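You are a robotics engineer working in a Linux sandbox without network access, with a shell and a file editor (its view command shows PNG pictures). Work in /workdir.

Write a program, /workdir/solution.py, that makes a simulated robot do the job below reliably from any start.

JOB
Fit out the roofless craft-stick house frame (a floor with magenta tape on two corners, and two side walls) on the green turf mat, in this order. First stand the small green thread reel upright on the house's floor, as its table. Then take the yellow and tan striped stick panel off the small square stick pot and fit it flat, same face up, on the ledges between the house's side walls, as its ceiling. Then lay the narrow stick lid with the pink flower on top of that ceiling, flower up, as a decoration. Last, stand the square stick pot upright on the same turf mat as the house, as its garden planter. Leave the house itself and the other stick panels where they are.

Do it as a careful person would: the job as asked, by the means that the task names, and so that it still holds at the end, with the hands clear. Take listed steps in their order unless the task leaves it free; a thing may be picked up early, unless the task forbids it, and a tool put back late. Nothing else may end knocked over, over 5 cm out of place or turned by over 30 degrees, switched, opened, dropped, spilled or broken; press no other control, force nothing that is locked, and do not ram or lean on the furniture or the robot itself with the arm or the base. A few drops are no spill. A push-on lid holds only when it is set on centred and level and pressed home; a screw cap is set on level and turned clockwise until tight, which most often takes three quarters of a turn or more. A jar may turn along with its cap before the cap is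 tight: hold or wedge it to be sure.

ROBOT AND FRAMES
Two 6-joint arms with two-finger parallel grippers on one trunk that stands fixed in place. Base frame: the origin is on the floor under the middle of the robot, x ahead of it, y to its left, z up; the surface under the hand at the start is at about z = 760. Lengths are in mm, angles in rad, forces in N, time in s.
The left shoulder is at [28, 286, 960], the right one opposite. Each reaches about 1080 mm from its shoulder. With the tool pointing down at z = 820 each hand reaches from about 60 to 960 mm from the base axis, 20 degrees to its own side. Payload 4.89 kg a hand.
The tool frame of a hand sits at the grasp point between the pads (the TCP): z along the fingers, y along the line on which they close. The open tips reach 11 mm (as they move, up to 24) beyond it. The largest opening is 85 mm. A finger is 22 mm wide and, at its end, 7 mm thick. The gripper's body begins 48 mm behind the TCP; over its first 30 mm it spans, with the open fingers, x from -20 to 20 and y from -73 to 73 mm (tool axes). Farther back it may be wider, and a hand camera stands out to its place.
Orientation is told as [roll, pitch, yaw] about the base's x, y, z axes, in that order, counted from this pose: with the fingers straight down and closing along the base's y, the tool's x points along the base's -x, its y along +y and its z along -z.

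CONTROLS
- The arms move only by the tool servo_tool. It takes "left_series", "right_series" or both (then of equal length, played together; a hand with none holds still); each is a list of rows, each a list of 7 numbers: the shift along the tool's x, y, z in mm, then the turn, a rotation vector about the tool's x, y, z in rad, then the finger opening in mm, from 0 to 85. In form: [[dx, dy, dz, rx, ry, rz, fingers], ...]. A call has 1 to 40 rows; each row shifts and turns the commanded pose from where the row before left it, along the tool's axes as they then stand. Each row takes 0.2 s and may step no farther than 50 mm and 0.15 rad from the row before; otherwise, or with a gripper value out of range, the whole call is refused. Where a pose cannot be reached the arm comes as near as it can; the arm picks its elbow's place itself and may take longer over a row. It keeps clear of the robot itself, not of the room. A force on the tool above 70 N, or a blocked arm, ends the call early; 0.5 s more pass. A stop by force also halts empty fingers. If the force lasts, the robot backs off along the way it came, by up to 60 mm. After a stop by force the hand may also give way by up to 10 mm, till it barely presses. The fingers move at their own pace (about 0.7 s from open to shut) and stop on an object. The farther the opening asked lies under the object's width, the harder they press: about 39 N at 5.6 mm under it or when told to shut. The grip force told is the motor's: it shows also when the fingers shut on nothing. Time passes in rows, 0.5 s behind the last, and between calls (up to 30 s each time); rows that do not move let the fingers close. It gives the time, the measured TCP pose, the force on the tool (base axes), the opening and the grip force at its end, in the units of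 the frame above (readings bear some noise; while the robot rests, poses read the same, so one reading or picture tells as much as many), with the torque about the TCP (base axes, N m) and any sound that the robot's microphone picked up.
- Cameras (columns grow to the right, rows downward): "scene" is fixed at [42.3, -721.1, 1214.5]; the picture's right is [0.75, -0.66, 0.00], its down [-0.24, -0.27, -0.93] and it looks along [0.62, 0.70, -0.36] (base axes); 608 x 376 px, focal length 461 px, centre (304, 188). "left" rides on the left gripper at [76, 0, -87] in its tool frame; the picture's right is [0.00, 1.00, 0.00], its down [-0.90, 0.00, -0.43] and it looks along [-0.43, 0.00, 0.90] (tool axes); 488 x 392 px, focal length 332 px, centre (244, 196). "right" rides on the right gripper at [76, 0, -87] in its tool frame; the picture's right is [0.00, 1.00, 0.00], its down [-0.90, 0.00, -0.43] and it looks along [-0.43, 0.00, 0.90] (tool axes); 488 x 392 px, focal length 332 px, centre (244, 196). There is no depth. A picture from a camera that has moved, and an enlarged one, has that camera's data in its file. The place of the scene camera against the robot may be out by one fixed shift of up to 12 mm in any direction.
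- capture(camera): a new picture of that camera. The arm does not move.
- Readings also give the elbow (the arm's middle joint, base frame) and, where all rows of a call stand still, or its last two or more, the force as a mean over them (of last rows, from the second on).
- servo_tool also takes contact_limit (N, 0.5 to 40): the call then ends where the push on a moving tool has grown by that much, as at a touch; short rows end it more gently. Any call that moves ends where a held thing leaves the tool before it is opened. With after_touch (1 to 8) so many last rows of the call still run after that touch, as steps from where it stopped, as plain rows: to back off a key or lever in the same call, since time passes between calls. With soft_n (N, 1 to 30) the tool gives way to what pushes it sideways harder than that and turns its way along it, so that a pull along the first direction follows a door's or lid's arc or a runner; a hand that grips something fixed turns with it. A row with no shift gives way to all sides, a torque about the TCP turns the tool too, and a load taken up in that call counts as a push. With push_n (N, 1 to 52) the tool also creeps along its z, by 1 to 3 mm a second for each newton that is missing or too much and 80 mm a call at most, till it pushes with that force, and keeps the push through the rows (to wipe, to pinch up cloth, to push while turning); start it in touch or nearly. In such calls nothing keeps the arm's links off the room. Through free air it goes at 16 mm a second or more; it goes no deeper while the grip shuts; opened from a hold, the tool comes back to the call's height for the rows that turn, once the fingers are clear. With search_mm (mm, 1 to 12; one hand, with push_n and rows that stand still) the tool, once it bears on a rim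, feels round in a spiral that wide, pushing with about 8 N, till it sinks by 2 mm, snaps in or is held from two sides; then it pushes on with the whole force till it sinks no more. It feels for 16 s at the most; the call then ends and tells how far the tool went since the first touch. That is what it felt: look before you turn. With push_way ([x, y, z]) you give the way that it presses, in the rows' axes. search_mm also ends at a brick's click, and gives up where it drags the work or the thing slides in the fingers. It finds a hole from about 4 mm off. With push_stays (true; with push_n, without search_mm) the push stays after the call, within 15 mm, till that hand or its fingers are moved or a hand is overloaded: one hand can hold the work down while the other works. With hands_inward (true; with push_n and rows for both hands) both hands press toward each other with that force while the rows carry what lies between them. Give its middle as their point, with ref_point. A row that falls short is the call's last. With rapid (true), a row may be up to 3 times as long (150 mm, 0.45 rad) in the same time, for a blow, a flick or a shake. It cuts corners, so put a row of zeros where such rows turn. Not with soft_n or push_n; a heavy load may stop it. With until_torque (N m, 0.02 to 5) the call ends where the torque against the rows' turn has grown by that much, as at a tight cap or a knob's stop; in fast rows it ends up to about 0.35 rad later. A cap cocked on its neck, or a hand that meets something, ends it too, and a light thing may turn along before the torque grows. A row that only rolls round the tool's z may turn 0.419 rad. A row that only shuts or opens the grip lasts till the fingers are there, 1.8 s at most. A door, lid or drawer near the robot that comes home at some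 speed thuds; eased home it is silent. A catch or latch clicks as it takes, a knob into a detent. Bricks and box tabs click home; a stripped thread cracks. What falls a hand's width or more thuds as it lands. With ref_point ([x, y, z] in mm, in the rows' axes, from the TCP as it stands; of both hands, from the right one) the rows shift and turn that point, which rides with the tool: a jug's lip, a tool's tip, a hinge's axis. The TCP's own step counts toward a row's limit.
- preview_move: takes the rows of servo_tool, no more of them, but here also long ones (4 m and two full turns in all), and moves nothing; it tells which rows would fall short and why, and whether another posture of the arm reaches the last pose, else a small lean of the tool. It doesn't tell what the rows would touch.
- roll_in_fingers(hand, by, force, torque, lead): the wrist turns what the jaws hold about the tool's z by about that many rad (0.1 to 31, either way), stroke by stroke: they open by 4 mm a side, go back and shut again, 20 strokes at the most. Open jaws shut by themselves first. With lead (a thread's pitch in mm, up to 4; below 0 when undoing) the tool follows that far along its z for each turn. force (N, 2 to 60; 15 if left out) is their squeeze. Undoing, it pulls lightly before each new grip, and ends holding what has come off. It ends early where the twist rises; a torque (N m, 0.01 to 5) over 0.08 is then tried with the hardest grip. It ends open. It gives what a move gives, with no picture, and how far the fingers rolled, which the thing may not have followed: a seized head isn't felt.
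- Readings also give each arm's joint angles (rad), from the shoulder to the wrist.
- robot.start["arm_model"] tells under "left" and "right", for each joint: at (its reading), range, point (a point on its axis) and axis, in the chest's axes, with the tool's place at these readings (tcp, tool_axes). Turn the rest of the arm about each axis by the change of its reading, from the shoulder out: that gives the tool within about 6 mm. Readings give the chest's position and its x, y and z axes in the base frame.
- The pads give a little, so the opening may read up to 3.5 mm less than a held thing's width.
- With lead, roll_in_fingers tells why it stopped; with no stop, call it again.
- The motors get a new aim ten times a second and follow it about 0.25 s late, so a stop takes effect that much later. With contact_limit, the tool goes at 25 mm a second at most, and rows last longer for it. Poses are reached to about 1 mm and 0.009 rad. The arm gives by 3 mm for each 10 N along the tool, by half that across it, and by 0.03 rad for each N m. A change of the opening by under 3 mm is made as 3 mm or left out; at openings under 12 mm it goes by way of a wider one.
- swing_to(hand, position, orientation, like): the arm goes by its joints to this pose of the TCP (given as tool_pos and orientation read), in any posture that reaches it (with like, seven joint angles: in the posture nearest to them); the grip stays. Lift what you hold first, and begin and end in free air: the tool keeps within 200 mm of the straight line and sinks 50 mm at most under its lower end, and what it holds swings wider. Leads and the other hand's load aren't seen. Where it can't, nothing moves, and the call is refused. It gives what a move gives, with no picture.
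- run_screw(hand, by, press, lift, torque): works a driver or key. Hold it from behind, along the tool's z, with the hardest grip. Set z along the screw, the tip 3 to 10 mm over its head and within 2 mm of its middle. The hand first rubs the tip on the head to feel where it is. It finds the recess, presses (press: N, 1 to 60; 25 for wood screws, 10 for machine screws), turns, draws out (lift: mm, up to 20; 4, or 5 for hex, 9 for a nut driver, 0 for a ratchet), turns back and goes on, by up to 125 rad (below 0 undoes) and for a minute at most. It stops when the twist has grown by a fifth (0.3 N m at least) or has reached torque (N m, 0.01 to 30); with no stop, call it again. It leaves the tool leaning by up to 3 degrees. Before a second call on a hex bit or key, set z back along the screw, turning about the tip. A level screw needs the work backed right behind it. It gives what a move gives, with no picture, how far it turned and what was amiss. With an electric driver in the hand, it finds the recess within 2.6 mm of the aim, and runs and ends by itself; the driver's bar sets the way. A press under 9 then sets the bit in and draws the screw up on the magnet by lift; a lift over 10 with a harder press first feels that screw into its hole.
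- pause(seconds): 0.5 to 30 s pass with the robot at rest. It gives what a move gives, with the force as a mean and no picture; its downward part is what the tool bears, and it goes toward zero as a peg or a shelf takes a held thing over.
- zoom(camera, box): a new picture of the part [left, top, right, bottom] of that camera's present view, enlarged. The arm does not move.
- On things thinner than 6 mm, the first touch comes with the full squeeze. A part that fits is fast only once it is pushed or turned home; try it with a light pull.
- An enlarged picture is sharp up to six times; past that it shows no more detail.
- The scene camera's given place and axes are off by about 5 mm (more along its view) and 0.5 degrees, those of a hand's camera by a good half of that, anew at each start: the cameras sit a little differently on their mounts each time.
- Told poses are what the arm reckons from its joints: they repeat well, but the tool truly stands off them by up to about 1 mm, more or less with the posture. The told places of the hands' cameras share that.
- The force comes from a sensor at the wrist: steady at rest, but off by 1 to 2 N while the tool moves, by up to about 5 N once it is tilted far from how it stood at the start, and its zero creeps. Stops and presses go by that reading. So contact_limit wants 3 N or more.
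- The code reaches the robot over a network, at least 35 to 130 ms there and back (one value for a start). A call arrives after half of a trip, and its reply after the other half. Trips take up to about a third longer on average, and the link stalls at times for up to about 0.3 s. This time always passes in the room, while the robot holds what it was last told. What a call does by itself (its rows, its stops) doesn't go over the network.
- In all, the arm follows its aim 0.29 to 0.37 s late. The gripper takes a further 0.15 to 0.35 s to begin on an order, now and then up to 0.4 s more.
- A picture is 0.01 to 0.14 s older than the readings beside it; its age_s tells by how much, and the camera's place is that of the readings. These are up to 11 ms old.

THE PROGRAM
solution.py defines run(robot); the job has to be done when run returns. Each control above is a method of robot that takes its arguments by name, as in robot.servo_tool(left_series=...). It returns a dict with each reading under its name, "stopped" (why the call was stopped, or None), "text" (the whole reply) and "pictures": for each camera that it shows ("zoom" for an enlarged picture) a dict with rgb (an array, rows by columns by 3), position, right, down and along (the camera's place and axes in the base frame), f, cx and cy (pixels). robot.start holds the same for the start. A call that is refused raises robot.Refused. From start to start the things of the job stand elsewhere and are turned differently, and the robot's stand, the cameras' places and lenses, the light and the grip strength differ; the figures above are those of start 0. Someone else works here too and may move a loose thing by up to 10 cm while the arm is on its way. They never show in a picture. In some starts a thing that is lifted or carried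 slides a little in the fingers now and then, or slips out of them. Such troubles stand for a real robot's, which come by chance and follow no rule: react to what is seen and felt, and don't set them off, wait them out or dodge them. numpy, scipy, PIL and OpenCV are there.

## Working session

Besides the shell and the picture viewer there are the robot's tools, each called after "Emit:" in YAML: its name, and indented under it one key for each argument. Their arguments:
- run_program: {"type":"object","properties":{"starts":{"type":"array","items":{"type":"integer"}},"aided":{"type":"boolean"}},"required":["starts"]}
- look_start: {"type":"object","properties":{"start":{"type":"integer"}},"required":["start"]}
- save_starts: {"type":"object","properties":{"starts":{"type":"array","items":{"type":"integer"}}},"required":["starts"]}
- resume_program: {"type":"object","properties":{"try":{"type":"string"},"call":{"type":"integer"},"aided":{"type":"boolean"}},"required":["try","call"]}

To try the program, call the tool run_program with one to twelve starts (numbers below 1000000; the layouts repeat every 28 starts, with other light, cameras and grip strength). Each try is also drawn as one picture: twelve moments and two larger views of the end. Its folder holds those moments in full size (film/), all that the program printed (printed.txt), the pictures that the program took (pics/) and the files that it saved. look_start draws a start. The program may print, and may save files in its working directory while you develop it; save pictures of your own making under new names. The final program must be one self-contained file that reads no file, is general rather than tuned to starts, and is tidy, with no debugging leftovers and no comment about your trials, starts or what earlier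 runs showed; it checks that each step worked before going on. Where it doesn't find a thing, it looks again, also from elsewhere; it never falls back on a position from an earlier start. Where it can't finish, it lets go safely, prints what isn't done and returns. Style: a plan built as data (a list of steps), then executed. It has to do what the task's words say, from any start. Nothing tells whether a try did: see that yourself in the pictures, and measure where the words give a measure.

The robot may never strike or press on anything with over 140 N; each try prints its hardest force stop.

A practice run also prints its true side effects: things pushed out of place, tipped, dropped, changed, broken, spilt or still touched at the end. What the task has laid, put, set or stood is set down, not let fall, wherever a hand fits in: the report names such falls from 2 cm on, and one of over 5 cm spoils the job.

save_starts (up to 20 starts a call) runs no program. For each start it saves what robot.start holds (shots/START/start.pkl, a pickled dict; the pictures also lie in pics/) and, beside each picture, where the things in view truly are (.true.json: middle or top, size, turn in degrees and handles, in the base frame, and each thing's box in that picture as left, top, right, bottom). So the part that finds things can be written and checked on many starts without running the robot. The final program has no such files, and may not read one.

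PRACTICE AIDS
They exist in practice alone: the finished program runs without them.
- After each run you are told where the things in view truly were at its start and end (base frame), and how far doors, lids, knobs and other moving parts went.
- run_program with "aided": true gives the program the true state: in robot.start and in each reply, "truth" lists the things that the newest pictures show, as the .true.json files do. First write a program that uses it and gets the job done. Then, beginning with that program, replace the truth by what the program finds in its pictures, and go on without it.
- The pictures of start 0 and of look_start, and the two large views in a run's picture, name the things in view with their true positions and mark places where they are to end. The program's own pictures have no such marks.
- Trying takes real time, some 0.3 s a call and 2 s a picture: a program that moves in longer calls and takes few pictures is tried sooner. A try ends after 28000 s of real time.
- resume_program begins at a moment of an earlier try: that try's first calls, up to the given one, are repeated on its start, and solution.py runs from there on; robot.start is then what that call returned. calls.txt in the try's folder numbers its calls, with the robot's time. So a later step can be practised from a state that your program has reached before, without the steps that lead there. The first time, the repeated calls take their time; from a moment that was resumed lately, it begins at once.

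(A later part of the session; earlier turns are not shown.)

```bash
cd /workdir && cat src/25_things.py src/30_hand.py
```

```text
# ---------------------------------------------------------------- the things of the job

TABLE_Z = 760.0
FLOOR_OVER_MAT = 20.0
CEILING_OVER_FLOOR = 75.0
PANEL_ON_POT = 49.0


def prism(corners, bottom, top):
    return np.array([(x, y, z) for x, y in corners for z in (bottom, top)], float)


def silhouette(colour, solid):
    """For a convex solid, a function that gives the edges of its outline in a view."""
    def edges(view, pose):
        corners = solid[cv2.convexHull(view.project(pose(solid)).astype(np.float32), returnPoints=False)[:, 0]]
        eye = pose.inverse()(view.camera.p)
        sides = []
        for start, end in zip(corners, np.roll(corners, -1, axis=0)):
            normal = np.cross(end - start, start - eye)
            normal *= np.sign(normal @ (start - solid.mean(axis=0))) / np.linalg.norm(normal)
            sides.append(edge(colour, start, end, normal))
        return joined(sides)
    return edges


# A thing's frame has its origin on the face that it rests on; the panel's lies on its top face.
# `key` is the middle of its largest patch of `colour`, and `radius` the size of that patch.
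Thing = namedtuple("Thing", "name colour key radius yaws edges solid")

REEL_SOLID = prism(circle(0, 0, 16)[1:], 0, 20)
REEL_EDGES = rim(GREEN, circle(0, 0, 16), 20) + rim(GREEN, circle(0, 0, 6.2, 12)[::-1], 20)
REEL = Thing("reel", GREEN, (0, 0, 16), 16, [0], lambda view, pose: REEL_EDGES, REEL_SOLID)

PANEL_STRIPES = joined([edge(PALE, (-50, y, 0), (50, y, 0), (0, side, 0), 6)
                        for y, side in ((35, 1), (15, -1), (-15, 1), (-25, -1))])
PANEL_EDGES = joined([PANEL_STRIPES]
                     + [edge(WOOD, (56.3 * s, -55, 0), (56.3 * s, 55, 0), (s, 0, 0), 10) for s in (-1, 1)]
                     + [edge(WOOD, (-50, 55 * s, 0), (50, 55 * s, 0), (0, s, 0), 6) for s in (-1, 1)])
PANEL = Thing("panel", WOOD, (0, 0, 0), 55, np.radians(range(0, 360, 5)), lambda view, pose: PANEL_EDGES,
              block((-57, 57), (-55, 55), (-4, 0)))
PANEL_IN_HOUSE = PANEL._replace(edges=lambda view, pose: PANEL_STRIPES)

LID_MARKS = joined([rim(PINK, circle(29.5 + 14.7 * math.cos(a), 7.8 + 14.7 * math.sin(a), 6.7, 4, a - 1.3, 2.6), 20)
                    for a in np.radians(range(-20, 340, 72))]
                   + [edge(PINK, (-44 + 2 * s, -17, 3), (-42.2 + 2 * s, 16, 3), (s, 0, 0)) for s in (-1, 1)])
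LID_EDGES = LID_MARKS + rim(WOOD, [(5, 19.4), (-22, 17.5)], 2) + rim(WOOD, [(-38, -20), (30, -23.6)], 2)
LID = Thing("lid", PINK, (29.5, 7.8, 20), 16, np.radians(range(0, 360, 5)), lambda view, pose: LID_EDGES,
            np.r_[block((-51, 49), (-24, 20), (0,)), prism(circle(29.5, 7.8, 21, 8), 18, 26)])
LID_ON_WOOD = LID._replace(edges=lambda view, pose: LID_MARKS)

POT_RIM = np.array([(29.3, 37.6), (-28.7, 30.6), (-29.3, -37.6), (28.7, -30.6)])
POT_SOLID = np.r_[prism(POT_RIM, 33, 43.5), prism(0.96 * POT_RIM, 0, 1)]
POT = Thing("pot", WOOD, (0, 0, 30), 31, np.radians(range(-90, 90, 6)), silhouette(WOOD, POT_SOLID), POT_SOLID)

# The house's frame lies in the middle of its floor, x leading in from the side with the tapes.
HOUSE_FRONT = joined([edge(MAGENTA, (-55.5, 43.7 * s, 0), (-51, 43.7 * s, 0), (0, -s, 0), 0.5) for s in (-1, 1)]
                     + [edge(MAGENTA, (-49.8, 45 * s, 0), (-49.8, 51 * s, 0), (1, 0, 0), 2) for s in (-1, 1)]
                     + [edge(LIGHT, (-56.6, -40, 0), (-56.6, 40, 0), (-1, 0, 0))])
HOUSE_EDGES = HOUSE_FRONT + edge(WOOD, (56.7, -45, 0), (56.7, 45, 0), (1, 0, 0))
HOUSE_SOLID = block((-60, 65), (-64, 64), (-FLOOR_OVER_MAT, 136))
TAPE = (-53.0, 49.5)

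NEAR_SHIFTS = grid(np.arange(-10, 10.1, 2.5), np.arange(-10, 10.1, 2.5), [0])


def likeness(view, thing, pose):
    return agreement(view, thing.edges(view, pose), pose)


def clearest(view, thing, poses, least=0.5):
    """The one of these poses at which the picture shows the thing best, or None if it shows at none."""
    best = max(filter(None, poses), key=lambda pose: likeness(view, thing, pose), default=None)
    return best if best and likeness(view, thing, best) > least else None


def settled(view, thing, guesses):
    """The thing's pose fitted to the picture, starting close to the best of these guesses."""
    scores = np.array([agreement(view, thing.edges(view, pose), pose, 2.5, NEAR_SHIFTS) for pose in guesses])
    guess, shift = np.unravel_index(scores.argmax(), scores.shape)
    pose = guesses[guess] + NEAR_SHIFTS[shift]
    return refine(view, thing.edges(view, pose), pose, (0, 1, 5) if len(thing.yaws) > 1 else (0, 1))


def spot(view, thing, level, near=(0, 0, 0), within=math.inf):
    """The pose of the thing if the picture shows it resting at this level, else None."""
    poses = []
    for centre, radius in view.patches(thing.colour):
        key = view.on_level(centre, level + thing.key[2])
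        if 0.6 < radius * view.pixel_size(key) / thing.radius < 1.6 and np.linalg.norm((key - near)[:2]) < within:
            poses.append(settled(view, thing, [Pose(key, yawed(a)).moved(*-np.array(thing.key)) for a in thing.yaws]))
    return clearest(view, thing, poses)


def sight(view, thing, expected, within, least=0.5):
    """The pose of a thing that ought to be at `expected`, or None if the picture doesn't show it thereabouts."""
    poses = [settled(view, thing, [expected]), spot(view, thing, expected.p[2], expected.p, within)]
    return clearest(view, thing, poses, least)


def spot_house(view):
    """The house's pose, from the pair of magenta patches that has its floor's edges about it; else None."""
    patches = [centre for centre, radius in view.patches(MAGENTA, 0.3) if radius < 0.025 * view.f]
    best_score, best = 0.3, None
    for pair in itertools.combinations(patches, 2):
        eye = view.camera.p
        rays = view.on_level(np.array(pair), eye[2] - 1) - eye
        right, left = sorted(eye + rays * 2 * TAPE[1] / np.linalg.norm(rays[0] - rays[1]), key=lambda p: p[1])
        pose = Pose((left + right) / 2, yawed(math.atan2(right[0] - left[0], left[1] - right[1]))).moved(x=-TAPE[0])
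        if TABLE_Z < pose.p[2] < TABLE_Z + 200 and abs(pose.yaw) < rad(45):
            pose = refine(view, HOUSE_EDGES, pose, (0, 1, 2, 5), (6, 4, 3, 2.5))
            score = agreement(view, HOUSE_EDGES, pose)
            if score > best_score:
                best_score, best = score, pose
    return best


# ---------------------------------------------------------------- arms

WRIST_UNDER = (0.3, 0.4, 0.0, 1.5, 2.5, 1.57, 0.0)      # the posture with the longest reach
WRIST_OVER = (0.3, 0.4, 0.0, 1.5, -0.2, -1.57, 0.0)     # keeps the wrist off the table under a flat tool
CAMERA_MOUNT = Pose([76, 0, -87], squared_up(np.array([[0, -0.902, -0.431], [1, 0, 0], [0, -0.431, 0.902]])))
SAFE_Z = 960.0
PARKING = np.array([500.0, 540.0, 1080.0])

# Points on the open gripper, its camera and the wrist, in the tool's frame.
HAND_HULL = np.r_[block((-11, 11), (-38, -30, 30, 38), (21, 10, 0, -10)),
                  block((-14, 14), (-60, -45, -30, 30, 45, 60), (-20, -35)),
                  block((-20, 20), range(-72, 73, 18), (-48, -63, -78)),
                  block((-40, 40), range(-40, 41, 20), (-100, -130, -160, -200)),
                  block((60, 95), (-25, 0, 25), (-75, -105))]


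def camera_pose(target, distance, heading, dip, roll):
    """The tool pose from which the hand's camera looks at `target` along that heading and dip."""
    camera = pointing(heading, dip, roll) @ yawed(math.pi / 2)
    return Pose(np.asarray(target) - distance * camera[:, 2], camera) @ CAMERA_MOUNT.inverse()


class Kinematics:
    """The arm model that the robot tells at the start."""

    JOINTS = [0, 1, 3, 4, 5, 6]

    def __init__(self, start, name):
        model = start["arm_model"][name]
        chest = Pose(start["chest position"], squared_up(np.array(start["chest axes"]).T))
        self.zero = np.array(model["at"])
        self.limits = np.array(model["range"])
        self.limits[3, 0] = 0.3
        self.points = chest(model["point"])
        self.axes = np.array(model["axis"]) @ chest.R.T
        self.tool = chest @ Pose(model["tcp"], squared_up(np.array(model["tool_axes"]).T))

    def forward(self, q):
        """The tool's pose, and a point and the axis of each joint."""
        frame, points, axes = Pose(), [], []
        for j in self.JOINTS:
            points.append(frame(self.points[j]))
            axes.append(frame.R @ self.axes[j])
            spin = cv2.Rodrigues(self.axes[j] * (q[j] - self.zero[j]))[0]
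            frame = frame @ Pose(self.points[j] - spin @ self.points[j], spin)
        return frame @ self.tool, np.array(points), np.array(axes)

    def solve(self, goal, seed, free_roll=False, spare=0.04):
        """Joint angles near `seed` that reach `goal` and stay `spare` inside their limits, or None."""
        q = np.array(seed, float)
        for _ in range(40):
            tool, points, axes = self.forward(q)
            miss = np.r_[(goal.p - tool.p) / 300, turn_vector(goal.R @ tool.R.T)]
            if np.abs(miss).max() < 1e-3:
                break
            jacobian = np.r_[np.cross(axes, tool.p - points).T / 300, axes.T]
            step = np.linalg.solve(jacobian.T @ jacobian + 1e-3 * np.eye(6), jacobian.T @ miss)
            q[self.JOINTS] += step * min(1.0, 0.4 / np.abs(step).max())
            q[3] = max(q[3], 0.1)
        else:
            return None
        if free_roll:
            q[6] = wrap(q[6])
        inside = (q > self.limits[:, 0] + spare) & (q < self.limits[:, 1] - spare)
        same_wrist = q[5] * np.sign(seed[5]) > 0.2 + spare
        outer = np.r_[points[3:], [tool.p]][:, :2]
        off_trunk = np.linalg.norm(outer, axis=1).min() > 220 + 200 * spare
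        off_mount = np.linalg.norm(outer - points[0, :2], axis=1).min() > 180 + 200 * spare
        return q if inside[self.JOINTS].all() and same_wrist and off_trunk and off_mount else None

    def line(self, start, q, goal, stride=40.0, spare=0.04):
        """Poses on a straight line to `goal`, yawing whichever way round the wrist allows, and the last angles."""
        twist = Rotation.from_matrix(goal.R @ start.R.T).as_quat()
        short_way = wrap(2 * math.atan2(twist[2], twist[3]))
        for yaw in (short_way, short_way - math.copysign(2 * math.pi, short_way)):
            rest = turn_vector(start.R.T @ yawed(-yaw) @ goal.R)
            count = math.ceil(max(np.linalg.norm(goal.p - start.p) / stride,
                                  (abs(yaw) + np.linalg.norm(rest)) / 0.13, 1))
            poses, angles = [], q
            for t in np.arange(1, count + 1) / count:
                poses.append(Pose(start.p + t * (goal.p - start.p), yawed(t * yaw) @ start.R @ turn(t * rest)))
                angles = self.solve(poses[-1], angles, spare=spare)
                if angles is None:
                    break
            else:
                return poses, angles
        return None, None

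    def can_follow(self, poses, posture):
        """Joint angles at the first of these poses if straight lines through them all can be run, else None."""
        first = q = self.solve(poses[0], posture, free_roll=True, spare=0.1)
        for start, goal in zip(poses, poses[1:]):
            if q is not None:
                q = self.line(start, q, goal, stride=80.0, spare=0.1)[1]
        return None if q is None else first


class Hand:
    """One arm with its gripper and camera."""

    def __init__(self, robot, name):
        self.robot, self.name = robot, name
        self.side = 1 if name == "left" else -1
        self.arm = Kinematics(robot.start, name)
        self.reading = robot.start
        self.aim = self.pose
        self.opening = 85.0
        self.white = None
        self.mount, self.mount_clarity = CAMERA_MOUNT, 0.3

    @property
    def pose(self):
        angles = self.reading[self.name + "_orientation"]
        return Pose(self.reading[self.name + "_tool_pos"], Rotation.from_euler("xyz", angles).as_matrix() @ TOOL_DOWN)

    @property
    def joints(self):
        return np.array(self.reading[self.name + "_joint angles"])

    @property
    def width(self):
        return self.reading[self.name + "_width"]

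    def _play(self, poses, openings, **options):
        """Send the tool through these poses. Tells why it stopped early, or None."""
        rows, last = [], self.aim
        for pose, opening in zip(poses, openings):
            step = last.inverse() @ pose
            rows.append([float(v) for v in (*step.p, *turn_vector(step.R), opening)])
            last = pose
        for first in range(0, len(rows), 40):
            self.reading = self.robot.servo_tool(**{self.name + "_series": rows[first:first + 40]}, **options)
            if self.reading["stopped"]:
                self.aim = self.pose
                return self.reading["stopped"]
        self.aim = last
        return None

    def _confirm(self, goal, stopped):
        miss = goal.inverse() @ self.pose
        if stopped or np.linalg.norm(miss.p) > 6 or np.linalg.norm(turn_vector(miss.R)) > 0.05:
            self.aim = self.pose
            raise Trouble(f"the {self.name} hand did not get where it was sent ({stopped or 'it fell short'})")
        self.aim = goal @ Pose(0.25 * miss.p, turn(0.25 * turn_vector(miss.R)))

    def move(self, goal, opening=None, stride=40.0):
        """Go straight to `goal`, `stride` mm a row."""
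        poses, _ = self.arm.line(self.aim, self.joints, goal, stride)
        if poses is None:
            raise Trouble(f"the {self.name} arm has no straight way to its next pose")
        if opening is not None:
            self.opening = opening
        self._confirm(goal, self._play(poses, [self.opening] * len(poses)))

    def lower(self, depth):
        """Sink by `depth` at most, till something is touched. Tells whether it was."""
        count = math.ceil(depth / 1.5)
        start = self.aim
        poses = [start + UP * (-depth * k / count) for k in range(1, count + 1)]
        stopped = self._play(poses, [self.opening] * count, contact_limit=3)
        self.aim = Pose(self.aim.p, start.R)
        return stopped is not None

    def fingers(self, *openings, press=0):
        """Step the fingers through these openings, bearing down with `press` N meanwhile."""
        options = {"push_n": press, "push_way": (self.aim.R.T @ -UP).tolist()} if press else {}
        self.opening = openings[-1]
        self._play([self.aim] * len(openings), openings, **options)
        if press:
            self.aim = Pose(self.pose.p, self.aim.R)

    def wait(self, seconds):
        self.reading = self.robot.pause(seconds=seconds)

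    def swing(self, goal, joints):
        angles = Rotation.from_matrix(goal.R @ TOOL_DOWN).as_euler("xyz")
        self.reading = self.robot.swing_to(hand=self.name, position=goal.p.tolist(), orientation=angles.tolist(),
                                           like=[float(v) for v in joints])
        self._confirm(goal, self.reading["stopped"])

    def cross(self, goal, joints):
        """Go through free air to `goal`: straight if the wrist allows, once unwound; else draw back and swing."""
        unwind = joints[6] - self.joints[6]
        if abs(unwind) > 2.5:
            way_round = np.sign(self.arm.axes[6] @ self.arm.tool.R[:, 2])
            poses = [self.aim @ Pose(R=yawed(way_round * angle)) for angle in np.linspace(0, unwind, 17)[1:]]
            self._confirm(poses[-1], self._play(poses, [self.opening] * len(poses)))
        if self.arm.line(self.aim, self.joints, goal)[0] is None:
            with suppress(Trouble):
                self.move(self.aim + (PARKING * [1, self.side, 1] - self.aim.p) / 2)
        if self.arm.line(self.aim, self.joints, goal)[0] is None:
            self.swing(goal, joints)
        self.move(goal)

    def travel(self, goal, joints):
        """Go up, across and down to `goal` in the posture of `joints`. The posture is changed out at the side."""
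        if self.aim.p[2] < SAFE_Z - 5:
            self.move(self.aim + UP * (SAFE_Z - self.aim.p[2]))
        if self.joints[5] * joints[5] < 0:
            self.park()
            self.swing(*self.parking(joints))
        if goal.p[2] < SAFE_Z:
            self.cross(goal + UP * (SAFE_Z - goal.p[2]), joints)
            self.move(goal)
        else:
            self.cross(goal, joints)

    def parking(self, joints):
        """A pose out of the way in the posture of `joints`, and its joint angles."""
        posture, axes = (WRIST_UNDER, pointing(0, rad(80), 0)) if joints[5] > 0 else (WRIST_OVER, pointing(0, rad(35)))
        pose = Pose(PARKING * [1, self.side, 1], axes)
        return pose, self.arm.solve(pose, posture, free_roll=True)

    def park(self):
        pose, joints = self.parking(self.joints)
        if np.linalg.norm(pose.p - self.aim.p) > 5:
            self.travel(pose, joints)

    def face(self, target, distance, heading, dip, rolls, postures=(WRIST_UNDER, WRIST_OVER)):
        """Bring the camera to look at `target`, with the roll and posture that are nearest. Tells whether it can."""
        goals = [camera_pose(target, distance, heading, dip, roll) for roll in rolls]
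        ways = [(goal, self.arm.solve(goal, posture, free_roll=True, spare=0.1)) for goal in goals for posture in postures]
        ways = [(goal, joints) for goal, joints in ways if joints is not None]
        if ways:
            self.travel(*min(ways, key=lambda way: abs(way[1] - self.joints).sum()))
        return bool(ways)

    def _view(self, picture):
        return View(picture, self.pose @ self.mount, self.white, map(self.pose, finger_solids(self.width)))

    def view(self):
        return self._view(self.robot.capture(camera=self.name)["pictures"][self.name])

    def close_up(self, target, half):
        """An enlarged view of what lies within `half` mm of `target`."""
        lens = self.robot.start["pictures"][self.name]
        size = np.array(lens["rgb"].shape[1::-1])
        local = (self.pose @ self.mount).inverse()(target)
        reach = size * min(half * lens["f"] / local[2] / size[1], 0.5)
        centre = np.clip([lens["cx"], lens["cy"]] + lens["f"] * local[:2] / local[2], reach, size - reach)
        box = [int(v) for v in (*(centre - reach), *(centre + reach))]
        return self._view(self.robot.zoom(camera=self.name, box=box)["pictures"]["zoom"])

    def overview(self, y):
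        """A view straight down on the table. The white paper gives the colour balance, the fingers the mount."""
        if not self.face([520, y, TABLE_Z], 460, 0, math.pi / 2, [0], [WRIST_UNDER]):
            raise Trouble(f"the {self.name} hand cannot get over the table")
        picture = self.robot.capture(camera=self.name)["pictures"][self.name]
        if self.white is None:
            pixels = picture["rgb"].reshape(-1, 3).astype(float)
            self.white = np.median(pixels[pixels.sum(axis=1) > np.median(pixels.sum(axis=1))], axis=0)
        clarity, mount = mount_from_fingers(View(picture, CAMERA_MOUNT, self.white), self.width)
        if clarity > self.mount_clarity:
            self.mount, self.mount_clarity = mount, clarity
        return self._view(picture)
```

```bash
cd /workdir && cat src/40_steps.py
```

```text
# ---------------------------------------------------------------- the work

OVERVIEWS = {"right": (-150, -300), "left": (210, 60)}      # where across the table each hand looks down
HOUSE_LOOKOUTS = ((30, 50), (130, 45), (-70, 45))           # y and dip for a first look beyond the table
INSPECTIONS = ((260, 0, 65), (260, -20, 58), (300, 0, 80), (280, 15, 58))   # distance, heading and dip
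ROLLS = np.radians([0, 90, 180, 270])
TABLE_CELLS = grid(np.arange(100, 900, 4.0), np.arange(-600, 600, 4.0), [TABLE_Z]).reshape(200, 300, 3)

# One way to do an errand: `turn` is the thing's symmetry that the grip is taken with.
Way = namedtuple("Way", "hand turn grip joints")
Load = namedtuple("Load", "hand errand trail")


def apart(thing, pose, other):
    """How far the thing's corners lie from each other in these two poses."""
    return np.linalg.norm(pose(thing.solid) - other(thing.solid), axis=1).max()


def touches(points, pose, solid, margin=6.0):
    """Whether a point lies in or under the box about this solid."""
    local = pose.inverse()(points)
    return ((local < solid.max(axis=0) + margin).all(axis=1)
            & (local[:, :2] > solid.min(axis=0)[:2] - margin).all(axis=1)).any()


class Job:
    """What has been seen so far, and the actions that the plan is made of."""

    def __init__(self, robot):
        self.hands = {name: Hand(robot, name) for name in OVERVIEWS}
        self.left, self.right = self.hands["left"], self.hands["right"]
        self.house = None
        self.clutter = None
        self.places = {}        # by name: things that wait on the table, with their poses
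        self.goals = {}         # by name: where things that have been brought to the house ought to be
        self.load = None

    def make_room(self, hand):
        (self.right if hand is self.left else self.left).park()

    # ---- looking

    def survey(self, errands):
        """Note where the things lie and which parts of the table are bare."""
        views = [hand.overview(y) for hand in self.hands.values() for y in OVERVIEWS[hand.name]]
        paper = np.array([view.sample(PAPER, view.project(TABLE_CELLS)) for view in views])
        bare = (np.nansum(paper, axis=0) + 0.05) / (np.isfinite(paper).sum(axis=0) + 0.1)
        self.clutter = ndimage.gaussian_filter(1 - bare, 2)
        for errand in errands:
            pose = next(filter(None, (spot(view, errand.thing, errand.level) for view in views)), None)
            if pose:
                self.places[errand.thing.name] = errand.thing, pose

    def find_house(self):
        """Find the house from afar, then measure it from in front."""
        self.make_room(self.left)
        for y, dip in HOUSE_LOOKOUTS:
            if not self.left.face([880, y, TABLE_Z + 100], 420, rad(-10), rad(dip), [0]):
                continue
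            rough = spot_house(self.left.view())
            if rough and self.left.face(rough([-20, 0, 30]), 280, rough.yaw, rad(50), [math.pi], [WRIST_OVER]):
                self.house = spot_house(self.left.close_up(rough([-20, 0, 30]), 95))
                if self.house:
                    return
        raise Trouble("the house is not to be seen")

    def mat_view(self, hand, y):
        self.make_room(hand)
        if not hand.face(self.house([-110, y, -FLOOR_OVER_MAT]), 330, -hand.side * rad(10), rad(62), [0]):
            raise Trouble("the mat is out of reach")
        return hand.view()

    def search(self, errand):
        """Look for the thing all over the table, then on the mat."""
        for name in sorted(self.hands, key=lambda name: name != errand.hands[0]):
            self.make_room(self.hands[name])
            for y in OVERVIEWS[name]:
                pose = spot(self.hands[name].overview(y), errand.thing, errand.level)
                if pose:
                    return pose
        front = self.house([-110, 0, -FLOOR_OVER_MAT])
        pose = spot(self.mat_view(self.hands[errand.hands[0]], 0), errand.thing, front[2], front, 170)
        if not pose:
            raise Trouble(f"the {errand.thing.name} is not to be seen the right way up")
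        return pose

    def in_place(self, errand, eye):
        """Whether the thing is seen where it ought to be, from any of a few sides."""
        self.make_room(eye)
        goal = self.goals[errand.thing.name]
        for distance, heading, dip in INSPECTIONS:
            if eye.face(goal.p, distance, self.house.yaw + eye.side * rad(heading), rad(dip), ROLLS):
                pose = sight(eye.close_up(goal.p, 90), errand.placed, goal, 80)
                if pose and (abs(self.house.R.T @ (pose.p - goal.p))[:2] < errand.tolerance).all():
                    return True
        return False

    # ---- goals, in the house's frame

    def floor_spot(self):
        """A little toward the front, so that the gripper's body stays outside the walls."""
        return Pose([-21, 0, 0])

    def ledges(self):
        """Post the right hand above the house to watch the panel go in, and measure the house from there."""
        self.make_room(self.right)
        if not any(self.right.face(self.house([-55, 0, 60]), 290, self.house.yaw, rad(dip), [math.pi / 2], [WRIST_UNDER])
                   for dip in (75, 68, 60)):
            raise Trouble("the right hand cannot get above the house")
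        view = self.right.close_up(self.house.p, 75)
        house = refine(view, HOUSE_EDGES, self.house, reaches=(6, 4, 3, 2.5))
        if agreement(view, HOUSE_EDGES, house) < 0.3:
            self.find_house()
            raise Trouble("the house was not where it had been")
        self.house = house
        return self.ceiling_spot()

    def ceiling_spot(self):
        return Pose([0, 0, CEILING_OVER_FLOOR])

    def turf_spot(self):
        """The place with the most free turf about it, in front of the house and rather off its doorway."""
        view = self.mat_view(self.left, 60)
        cells = grid(np.arange(-200, 0, 2.0), np.arange(-200, 200, 2.0), [-FLOOR_OVER_MAT])
        turf = view.sample(TURF, view.project(self.house(cells))) > 0.5
        room = 2 * ndimage.distance_transform_edt(np.pad(turf.reshape(100, 200), 1))[1:-1, 1:-1].ravel()
        best = (room - 0.05 * abs(cells[:, 1] - 100)).argmax()
        if room[best] < 40:
            raise Trouble("no free turf is to be seen in front of the house")
        return Pose(cells[best])

    # ---- carrying

    def crowding(self, tool):
        """How much the hand in this pose would be among other things."""
        points = tool(HAND_HULL)
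        cells = (points[:, :2] - TABLE_CELLS[0, 0, :2]) / 4
        clutter = ndimage.map_coordinates(self.clutter, cells.T, order=1, mode="nearest")
        solids = [(pose, thing.solid) for thing, pose in self.places.values()] + [(self.house, HOUSE_SOLID)]
        return clutter @ ramp(points[:, 2] - TABLE_Z, 90, 10) + 100 * any(touches(points, *solid) for solid in solids)

    def choose(self, errand, pose, goal):
        """The least crowded and least twisted way to take the thing with which the arm also gets to the goal."""
        ways = []
        for (i, name), (k, grip), angle in itertools.product(enumerate(errand.hands), enumerate(errand.grips), errand.turns):
            hand, frame = self.hands[name], pose @ Pose(R=yawed(angle))
            take = frame @ grip.take
            twist = abs(wrap(math.atan2(take.R[1, 2], take.R[0, 2]) + 0.3 * hand.side))
            ways.append((self.crowding(take) + 2 * twist + 20 * i + 2 * k, hand, angle, grip, frame))
        for _, hand, angle, grip, frame in sorted(ways, key=lambda way: way[0]):
            take, put = frame @ grip.take, goal @ grip.hold
            before = take + frame.R @ errand.standoff
            front = put + self.house.R @ errand.entry
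            route = [before + UP * (SAFE_Z - before.p[2]), before, take, take + UP * (front.p[2] - take.p[2]), front, put]
            joints = hand.arm.can_follow(route, errand.posture)
            if joints is not None:
                return Way(hand, Pose(R=yawed(angle)), grip, joints)
        raise Trouble(f"no arm can take the {errand.thing.name} where it lies and bring it to its place")

    def approach(self, errand, pose, goal):
        """Bring the open fingers about the thing, looking on the way and following it if it is moved."""
        for _ in range(5):
            way = self.choose(errand, pose, goal)
            if not errand.watched:
                self.make_room(way.hand)
            for stage, standoff in enumerate((errand.standoff + 90 * UP, errand.standoff, 0 * UP)):
                frame = pose @ way.turn
                station = frame @ way.grip.take + frame.R @ standoff
                if stage == 0:
                    way.hand.travel(station, way.joints)
                else:
                    way.hand.move(station, errand.opening, stride=12 if stage == 2 else 20)
                view = way.hand.view()
                seen = sight(view, errand.thing, pose, 160, least=0.3)
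                if not seen and stage == 0:
                    raise Trouble(f"the {errand.thing.name} is no longer where it was seen")
                moved = not seen or apart(errand.thing, seen, pose) > (20 if stage == 0 else errand.slack)
                pose = clearest(view, errand.thing, [seen], 0.6) or pose
                if moved:
                    break
            else:
                return way, frame
            if stage == 2:
                way.hand.move(station + frame.R @ errand.standoff, stride=12)
        raise Trouble(f"the {errand.thing.name} does not stay in one place")

    def grasp(self, errand, hand):
        if errand.press:
            hand.lower(12)
        hand.fingers(*errand.closing, press=errand.press)
        if not errand.width[0] < hand.width < errand.width[1]:
            hand.fingers(errand.opening, errand.opening)
            raise Trouble(f"the fingers did not close on the {errand.thing.name} as they should")
        self.load = Load(hand, errand, [])

    def holding(self):
        return self.load is not None and self.load.hand.width > self.load.errand.closing[-1] + 1

    def carry(self, goal, stride=40.0):
        hand, errand, trail = self.load
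        trail.append(hand.aim)
        hand.move(goal, stride=stride)
        if not self.holding():
            raise Trouble(f"the {errand.thing.name} has slipped out of the fingers")

    def watch(self, thing, way, hold):
        """The tool's pose in the frame of the held thing, as the right hand's camera sees it."""
        expected = way.hand.pose @ hold.inverse() @ way.turn.inverse()
        pose = sight(self.right.close_up(expected.p, 75), thing, expected.level(), 40, least=0.4)
        if not pose or apart(thing, pose, expected) > 30:
            raise Trouble(f"the {thing.name} is not seen where the hand should hold it")
        return (pose @ way.turn).inverse() @ way.hand.pose

    def set_down(self, errand, way, goal):
        """Bring the held thing in over its goal and lower it till it rests; a watched one till it rests true."""
        hand, hold = way.hand, way.grip.hold
        self.carry(goal @ hold + self.house.R @ errand.entry)
        self.goals[errand.thing.name] = goal @ way.turn.inverse()
        if errand.watched:
            hold = self.watch(errand.thing, way, hold)
            self.carry(goal @ hold + self.house.R @ errand.entry, 15)
        self.carry(goal @ hold + UP * errand.hover, 15)
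        for _ in range(3):
            if errand.watched:
                across = self.watch(errand.placed, way, hold)       # between the walls only the stripes stand out
                hold = Pose([hold.p[0], *across.p[1:]], across.R)
                self.carry(goal @ hold + UP * 7, 5)
            if not hand.lower(hand.aim.p[2] - (goal @ hold).p[2] + 10):
                raise Trouble(f"the {errand.thing.name} came down on nothing")
            if not errand.watched or abs((goal.inverse() @ hand.pose @ self.watch(errand.placed, way, hold).inverse()).p[1]) < 1.2:
                break
            self.carry(hand.aim + UP * 7, 5)
        else:
            raise Trouble(f"the {errand.thing.name} does not settle between the walls")
        self.release(hand.width + 11)
        hand.move(hand.aim + self.house.R @ [-50, 0, 50], 85)

    def release(self, opening):
        hand, self.load = self.load.hand, None
        hand.fingers(opening, opening)
        hand.move(hand.aim.moved(z=-60), stride=12)

    def deliver(self, errand):
        """Take a thing to its place, and see that it is there."""
        thing, eye = errand.thing, self.right if errand.watched else self.hands[errand.hands[0]]
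        if thing.name in self.goals and self.in_place(errand, eye):
            return
        pose = self.places.pop(thing.name)[1] if thing.name in self.places else self.search(errand)
        goal = errand.goal(self)
        goal = self.house @ goal
        way, frame = self.approach(errand, pose, goal)
        self.grasp(errand, way.hand)
        self.carry(way.hand.aim + frame.R @ errand.lift, 12)
        self.carry(way.hand.aim + UP * ((goal @ way.grip.hold).p[2] + errand.entry[2] - way.hand.aim.p[2]))
        self.set_down(errand, way, goal)
        if not self.in_place(errand, eye if errand.watched else way.hand):
            raise Trouble(f"the {thing.name} is not seen in its place")

    def stand_down(self):
        """Put back what is held, by the way it came, and get both hands clear."""
        if self.load:
            hand, errand, trail = self.load
            hand.wait(1)
            if self.holding():
                with suppress(Trouble):
                    for pose in trail[:0:-1]:
                        hand.move(pose, stride=20)
                hand.lower(min(hand.aim.p[2] - (trail[0].p[2] if trail else TABLE_Z) + 3, 250))
                self.release(errand.opening)
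            self.load = None
        for hand in sorted(self.hands.values(), key=lambda hand: hand.aim.p[2]):
            with suppress(Trouble):
                if hand.aim.p[2] < SAFE_Z:
                    hand.move(hand.aim.moved(z=-60), stride=12)
            hand.opening = 85.0
            hand.park()


# ---------------------------------------------------------------- the plan

# The tool's pose in the thing's frame as the fingers close, and once they hold it.
Grip = namedtuple("Grip", "take hold")

Errand = namedtuple("Errand", [
    "thing", "placed",      # how it looks on the table, and at its goal
    "level",                # the height of its frame where it waits
    "hands", "posture",     # who may take it, best first, and with which wrist
    "grips", "turns",       # how it may be taken, best first, and its symmetries
    "standoff", "lift",     # in its frame: where the fingers come from, and where they go first with it
    "slack",                # how far it may be from where the fingers are aimed
    "opening", "closing",   # the fingers' opening on the way in, and the openings they shut by
    "press",                # N with which the tips bear on the table while they shut
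    "width",                # the openings that mean a good hold
    "goal",                 # gives its place in the house's frame
    "entry", "hover",       # in the house's frame: where it waits in front of its place, and how high it comes in
    "watched",              # whether the other hand's camera guides it in
    "tolerance",            # how far along and across the house it may end from its goal
])


def tips_at(point, axes, opening, beyond):
    """The tool pose whose finger tips, at this opening, reach `beyond` past the point."""
    return Pose(point, axes).moved(z=beyond - tip_reach(opening))


def reel_grip():
    """From the side with a flat tool, which fits in at the house's front."""
    pose = tips_at([0, 0, 15.5], pointing(0, rad(27)), 32, 8)
    return Grip(pose, pose)


def panel_grip():
    """By its faces at the overhanging edge; the lower finger tips it up till it lies along the tool."""
    return Grip(tips_at([-39, 0, 14.8], pointing(0, rad(12), math.pi / 2), 2, 0),
                Pose([-66, 0, -1], pointing(0, 0, math.pi / 2)))


def lid_grip(dip, roll):
    """By its long edges at the end away from the flower, with the tips' lower corners on the table."""
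    pose = tips_at([-36, 0, 0], pointing(0, rad(dip), rad(roll)), 52, 0).moved(x=11 if roll else -11)
    return Grip(pose + 5 * UP, pose)


def pot_grip():
    """From above across either pair of its sides, with the camera on the side away from the house."""
    pose = tips_at([0, 0, 26], pointing(0, rad(70), 0), 62, 5)
    return Grip(pose, pose)


LID_GRIPS = [lid_grip(*how) for how in ((75, 180), (70, 180), (65, 180), (75, 0), (65, 0), (60, 180), (55, 180))]
STAND_REEL = Errand(
    REEL, REEL, TABLE_Z, ("left", "right"), WRIST_OVER, [reel_grip()], np.radians(range(-120, 121, 10)),
    standoff=np.array([-40, 0, 40]), lift=(-18, 0, 19), slack=5, opening=60, closing=(44, 36, 0, 0), press=0, width=(28, 35),
    goal=Job.floor_spot, entry=(-110, 0, 30), hover=12, watched=False, tolerance=(20, 30))
FIT_PANEL = Errand(
    PANEL, PANEL_IN_HOUSE, TABLE_Z + PANEL_ON_POT, ("left",), WRIST_OVER, [panel_grip()], (0, math.pi),
    standoff=np.array([-35, 0, 0]), lift=(0, 0, 30), slack=12, opening=54, closing=(46, 38, 30, 22, 14, 0), press=0, width=(1, 6),
    goal=Job.ledges, entry=(-135, 0, 15), hover=15, watched=True, tolerance=(15, 4))
LAY_LID = Errand(
    LID, LID_ON_WOOD, TABLE_Z, ("right", "left"), WRIST_UNDER, LID_GRIPS, (0,),
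    standoff=np.array([0, 0, 22]), lift=(0, 0, 25), slack=5, opening=52, closing=(49, 46, 43, 40, 37, 35, 35, 35), press=4,
    width=(38, 44), goal=Job.ceiling_spot, entry=(-130, 0, 32), hover=22, watched=False, tolerance=(25, 25))
STAND_POT = Errand(
    POT, POT, TABLE_Z, ("left", "right"), WRIST_UNDER, [pot_grip()], np.radians([7, -90, 90, 187]),
    standoff=np.array([0, 0, 55]), lift=(0, 0, 25), slack=7, opening=85, closing=(78, 70, 62, 0, 0), press=0, width=(51, 72),
    goal=Job.turf_spot, entry=(-20, 0, 30), hover=20, watched=False, tolerance=(16, 25))

PLAN = [
    ("look over the table", Job.survey, [STAND_REEL, FIT_PANEL, LAY_LID]),
    ("find the house", Job.find_house),
    ("stand the reel on the house's floor", Job.deliver, STAND_REEL),
    ("fit the panel on the ledges", Job.deliver, FIT_PANEL),
    ("lay the lid on the ceiling", Job.deliver, LAY_LID),
    ("stand the pot on the turf mat", Job.deliver, STAND_POT),
]
ATTEMPTS = 5


def run(robot):
    job = Job(robot)
    for index, (says, action, *details) in enumerate(PLAN):
        for _ in range(ATTEMPTS):
            try:
                action(job, *details)
                break
            except (Trouble, robot.Refused) as trouble:
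                print(f"Could not {says}: {trouble}")
                with suppress(Trouble, robot.Refused):
                    job.stand_down()
        else:
            print("Not done: " + "; ".join(step[0] for step in PLAN[index:]))
            return
    with suppress(Trouble, robot.Refused):
        job.stand_down()
    print("All four things are in their places.")
```

Emit:
run_program:
  starts: [24,12,17,6]
  aided: true

```text
start 24: the program ran to its end; ended at 175 s after 104 calls; force stops 0; side effects: none; picture: runs/016_start24/film.png
truly, at the start (base frame, mm): green thread reel middle [624.0, 214.0, 770.0], turned 128.0 degrees; striped stick panel middle [602.0, 130.0, 807.0], turned -90.0 degrees; house frame ledges top [895.0, -12.0, 928.0], turned -86.0 degrees; flower lid middle [399.0, -264.0, 773.0], turned -180.0 degrees; top of the striped panel top [602.0, 130.0, 809.0], turned -90.0 degrees; square stick pot middle [601.0, 130.0, 783.0], turned -90.0 degrees; green turf mat middle [878.0, -37.0, 833.0], turned -90.0 degrees; roof panel middle [972.0, -241.0, 895.0], turned -109.0 degrees; white tape liner middle [785.0, -343.0, 832.0], its own corners [[791.0, -319.0, 831.0], [749.0, -392.0, 829.0], [768.0, -377.0, 831.0], [827.0, -305.0, 837.0]], 100% lying open; white tape liner middle [821.0, -309.0, 834.0], its own corners [[791.0, -272.0, 834.0], [841.0, -351.0, 830.0], [851.0, -346.0, 833.0], [814.0, -284.0, 839.0]], 100% lying open; maroon bottle cap middle [600.0, -130.0, 766.0], turned -90.0 degrees; white tape liner middle [837.0, -268.0, 838.0], its own corners [[837.0, -234.0, 837.0], [820.0, -296.0, 836.0], [842.0, -279.0, 838.0], [843.0, -232.0, 838.0]], 100% lying open; craft stick middle [845.0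, -291.0, 831.0], turned -40.0 degrees; craft stick middle [852.0, -241.0, 838.0], turned -81.0 degrees; craft stick middle [855.0, -252.0, 840.0], turned -168.0 degrees; white tape liner middle [838.0, -344.0, 831.0], its own corners [[834.0, -336.0, 831.0], [816.0, -362.0, 831.0], [865.0, -342.0, 832.0], [866.0, -332.0, 830.0]], 100% lying open
truly, at the end (base frame, mm): green thread reel middle [873.0, -15.0, 867.0], turned -157.0 degrees; house frame floor top [895.0, -12.0, 857.0], turned -86.0 degrees; striped stick panel middle [894.0, -12.0, 930.0], turned -86.0 degrees; flower lid middle [896.0, -14.0, 945.0], turned 10.0 degrees; square stick pot middle [792.0, 77.0, 860.0], turned -92.0 degrees; green turf mat middle [878.0, -37.0, 833.0], turned -90.0 degrees; roof panel middle [972.0, -241.0, 895.0], turned -109.0 degrees; purple tape piece middle [519.0, -701.0, 764.0], turned -95.0 degrees; purple tape piece middle [521.0, -727.0, 764.0], turned -86.0 degrees; tape board middle [550.0, -740.0, 761.0], turned -90.0 degrees; wood chip middle [660.0, -670.0, 761.0], turned -70.0 degrees; wood chip middle [625.0, -705.0, 761.0], turned -140.0 degrees; purple tape piece middle [518.0, -753.0, 764.0], turned -92.0 degrees; purple tape piece middle [520.0, -779.0, 764.0], turned -83.0 degrees; round jute trivet middle [762.0, -542.0, 763.0], turned -90.0 degrees; white tape liner middle [785.0, -343.0, 832.0], its own corners [[791.0, -319.0, 831.0], [749.0, -392.0, 829.0], [768.0, -377.0, 831.0], [827.0, -305.0, 837.0]], 100% lying open
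truly, parts that move: bead box lid turns from 0 (shut) to 150 (open) degrees: -0 at the start, -0 to -0 on the way, -0 at the end
All four things are in their places.

start 12: the program ran to its end; ended at 255 s after 145 calls; force stops 0; side effects: box lid was dropped, not set down; flower lid was let fall 10 cm into its place; picture: runs/016_start12/film.png
truly, at the start (base frame, mm): green thread reel middle [662.0, -185.0, 770.0], turned -58.0 degrees; house frame floor top [945.0, -12.0, 857.0], turned -86.0 degrees; striped stick panel middle [652.0, 130.0, 807.0], turned -90.0 degrees; house frame ledges top [945.0, -12.0, 928.0], turned -86.0 degrees; flower lid middle [582.0, -328.0, 773.0], turned 48.0 degrees; top of the striped panel top [652.0, 130.0, 809.0], turned -90.0 degrees; square stick pot middle [651.0, 130.0, 783.0], turned -90.0 degrees; green turf mat middle [928.0, -37.0, 833.0], turned -90.0 degrees; roof panel middle [1022.0, -241.0, 895.0], turned -109.0 degrees; pen stand with a star middle [809.0, 292.0, 802.0], turned -114.0 degrees; braided stick pot middle [904.0, 343.0, 887.0], turned -90.0 degrees; olive lattice basket middle [940.0, 295.0, 857.0], turned -122.0 degrees; pink-lined stick pot middle [965.0, 323.0, 883.0], turned -90.0 degrees; skewer panel middle [947.0, 107.0, 840.0], turned -83.0 degrees; maroon bottle cap middle [650.0, -130.0, 766.0], turned -90.0 degrees; wood chip middle [810.0, -70.0, 838.0], turned -115.0 degrees
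truly, at the end (base frame, mm): green thread reel middle [925.0, -13.0, 867.0], turned -83.0 degrees; house frame floor top [945.0, -12.0, 857.0], turned -86.0 degrees; striped stick panel middle [944.0, -12.0, 930.0], turned -85.0 degrees; house frame ledges top [945.0, -12.0, 928.0], turned -86.0 degrees; flower lid middle [621.0, -369.0, 760.0], turned 61.0 degrees; top of the striped panel top [944.0, -12.0, 932.0], turned -85.0 degrees; square stick pot middle [651.0, 130.0, 783.0], turned -90.0 degrees; green turf mat middle [928.0, -37.0, 833.0], turned -90.0 degrees; roof panel middle [1022.0, -241.0, 895.0], turned -109.0 degrees; purple tape piece middle [569.0, -701.0, 764.0], turned -95.0 degrees; purple tape piece middle [571.0, -727.0, 764.0], turned -86.0 degrees; purple tape piece middle [568.0, -753.0, 764.0], turned -92.0 degrees; tape board middle [600.0, -740.0, 761.0], turned -90.0 degrees; purple tape piece middle [570.0, -779.0, 764.0], turned -83.0 degrees; wood chip middle [710.0, -670.0, 761.0], turned -70.0 degrees; round jute trivet middle [812.0, -542.0, 763.0], turned -90.0 degrees
truly, parts that move: bead box lid turns from 0 (shut) to 150 (open) degrees: -0 at the start, -0 to -0 on the way, -0 at the end
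Could not lay the lid on the ceiling: the right hand did not get where it was sent (stopped in row 7 (right hand): the held thing left the tool; the c
Could not lay the lid on the ceiling: the right hand did not get where it was sent (stopped in row 5 (right hand): the held thing left the tool; the c
Could not lay the lid on the ceiling: the lid is not to be seen the right way up
Could not lay the lid on the ceiling: the lid is not to be seen the right way up
Could not lay the lid on the ceiling: the lid is not to be seen the right way up
Not done: lay the lid on the ceiling; stand the pot on the turf mat

start 17: the program ran to its end; ended at 170 s after 105 calls; force stops 0; side effects: none; picture: runs/016_start17/film.png
truly, at the start (base frame, mm): green thread reel middle [554.0, -36.0, 770.0], turned 3.0 degrees; striped stick panel middle [652.0, 230.0, 807.0], turned -90.0 degrees; flower lid middle [614.0, -320.0, 773.0], turned -43.0 degrees; top of the striped panel top [652.0, 230.0, 809.0], turned -90.0 degrees; square stick pot middle [651.0, 230.0, 783.0], turned -90.0 degrees; green turf mat middle [928.0, 63.0, 833.0], turned -90.0 degrees; roof panel middle [1022.0, -141.0, 895.0], turned -109.0 degrees; white tape liner middle [835.0, -243.0, 832.0], its own corners [[841.0, -219.0, 831.0], [799.0, -292.0, 829.0], [818.0, -277.0, 831.0], [877.0, -205.0, 837.0]], 100% lying open; maroon bottle cap middle [650.0, -30.0, 766.0], turned -90.0 degrees; white tape liner middle [871.0, -209.0, 834.0], its own corners [[841.0, -172.0, 834.0], [891.0, -251.0, 830.0], [901.0, -246.0, 833.0], [865.0, -184.0, 839.0]], 100% lying open; white tape liner middle [887.0, -168.0, 838.0], its own corners [[887.0, -134.0, 837.0], [870.0, -196.0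, 836.0], [892.0, -179.0, 838.0], [893.0, -132.0, 838.0]], 100% lying open; braided stick pot middle [904.0, 443.0, 887.0], turned -90.0 degrees; white tape liner middle [888.0, -244.0, 831.0], its own corners [[884.0, -236.0, 831.0], [866.0, -262.0, 831.0], [915.0, -242.0, 832.0], [917.0, -232.0, 830.0]], 100% lying open; pen stand with a star middle [809.0, 392.0, 802.0], turned -114.0 degrees; bead box lid middle [906.0, -281.0, 857.0], turned to -0.0 degrees (shut 0.0, open 150.0); craft stick middle [895.0, -191.0, 831.0], turned -40.0 degrees
truly, at the end (base frame, mm): green thread reel middle [925.0, 86.0, 867.0], turned 48.0 degrees; striped stick panel middle [946.0, 87.0, 930.0], turned -85.0 degrees; flower lid middle [947.0, 86.0, 945.0], turned 11.0 degrees; top of the striped panel top [946.0, 87.0, 932.0], turned -85.0 degrees; square stick pot middle [842.0, 177.0, 860.0], turned -93.0 degrees; green turf mat middle [928.0, 63.0, 833.0], turned -90.0 degrees; roof panel middle [1022.0, -141.0, 895.0], turned -109.0 degrees; purple tape piece middle [569.0, -601.0, 764.0], turned -95.0 degrees; purple tape piece middle [571.0, -627.0, 764.0], turned -86.0 degrees; purple tape piece middle [568.0, -653.0, 764.0], turned -92.0 degrees; tape board middle [600.0, -640.0, 761.0], turned -90.0 degrees; purple tape piece middle [570.0, -679.0, 764.0], turned -83.0 degrees; wood chip middle [465.0, -725.0, 761.0], turned -30.0 degrees; wood chip middle [710.0, -570.0, 761.0], turned -70.0 degrees; craft stick middle [545.0, -765.0, 761.0], turned -52.0 degrees; craft stick middle [498.0, -810.0, 761.0], turned -96.0 degrees
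truly, parts that move: bead box lid turns from 0 (shut) to 150 (open) degrees: -0 at the start, -0 to -0 on the way, -0 at the end
All four things are in their places.

start 6: the program ran to its end; ended at 366 s after 266 calls; force stops 0; side effects: square pot tipped; picture: runs/016_start6/film.png
truly, at the start (base frame, mm): green thread reel middle [345.0, 65.0, 770.0], turned -166.0 degrees; house frame floor top [845.0, 38.0, 857.0], turned -86.0 degrees; striped stick panel middle [552.0, 180.0, 807.0], turned -90.0 degrees; house frame ledges top [845.0, 38.0, 928.0], turned -86.0 degrees; flower lid middle [463.0, -10.0, 773.0], turned -44.0 degrees; top of the striped panel top [552.0, 180.0, 809.0], turned -90.0 degrees; square stick pot middle [551.0, 180.0, 783.0], turned -90.0 degrees; green turf mat middle [828.0, 13.0, 833.0], turned -90.0 degrees; roof panel middle [922.0, -191.0, 895.0], turned -109.0 degrees; maroon bottle cap middle [550.0, -80.0, 766.0], turned -90.0 degrees; white tape liner middle [787.0, -218.0, 838.0], its own corners [[787.0, -184.0, 837.0], [770.0, -246.0, 836.0], [792.0, -229.0, 838.0], [793.0, -182.0, 838.0]], 100% lying open; craft stick middle [810.0, -114.0, 841.0], turned -132.0 degrees; wood chip middle [800.0, -60.0, 838.0], turned -15.0 degrees; white tape liner middle [735.0, -293.0, 832.0], its own corners [[741.0, -269.0, 831.0], [699.0, -342.0, 829.0], [718.0, -327.0, 831.0], [777.0, -255.0, 837.0]], 100% lying open; wide tape roll middle [835.0, -103.0, 865.0], turned -90.0 degrees; craft stick middle [802.0, -191.0, 838.0], turned -81.0 degrees
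truly, at the end (base frame, mm): green thread reel middle [822.0, 35.0, 867.0], turned -71.0 degrees; striped stick panel middle [845.0, 37.0, 930.0], turned -85.0 degrees; house frame ledges top [845.0, 38.0, 928.0], turned -86.0 degrees; flower lid middle [848.0, 35.0, 945.0], turned 11.0 degrees; top of the striped panel top [845.0, 37.0, 932.0], turned -85.0 degrees; square stick pot middle [596.0, 189.0, 787.0], turned -91.0 degrees; green turf mat middle [828.0, 13.0, 833.0], turned -90.0 degrees; roof panel middle [922.0, -191.0, 895.0], turned -109.0 degrees; purple tape piece middle [469.0, -651.0, 764.0], turned -95.0 degrees; purple tape piece middle [471.0, -677.0, 764.0], turned -86.0 degrees; wood chip middle [610.0, -620.0, 761.0], turned -70.0 degrees; wood chip middle [575.0, -655.0, 761.0], turned -140.0 degrees; tape board middle [500.0, -690.0, 761.0], turned -90.0 degrees; purple tape piece middle [468.0, -703.0, 764.0], turned -92.0 degrees; purple tape piece middle [470.0, -729.0, 764.0], turned -83.0 degrees; round jute trivet middle [712.0, -492.0, 763.0], turned -90.0 degrees
truly, parts that move: bead box lid turns from 0 (shut) to 150 (open) degrees: -0 at the start, -0 to -0 on the way, -0 at the end
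Could not stand the pot on the turf mat: the left hand did not get where it was sent (stopped in row 3 (left hand): the held thing left the tool; the 
Could not stand the pot on the turf mat: the pot does not stay in one place
Could not stand the pot on the turf mat: the pot does not stay in one place
Could not stand the pot on the turf mat: the pot does not stay in one place
Could not stand the pot on the turf mat: the pot does not stay in one place
Not done: stand the pot on the turf mat
```

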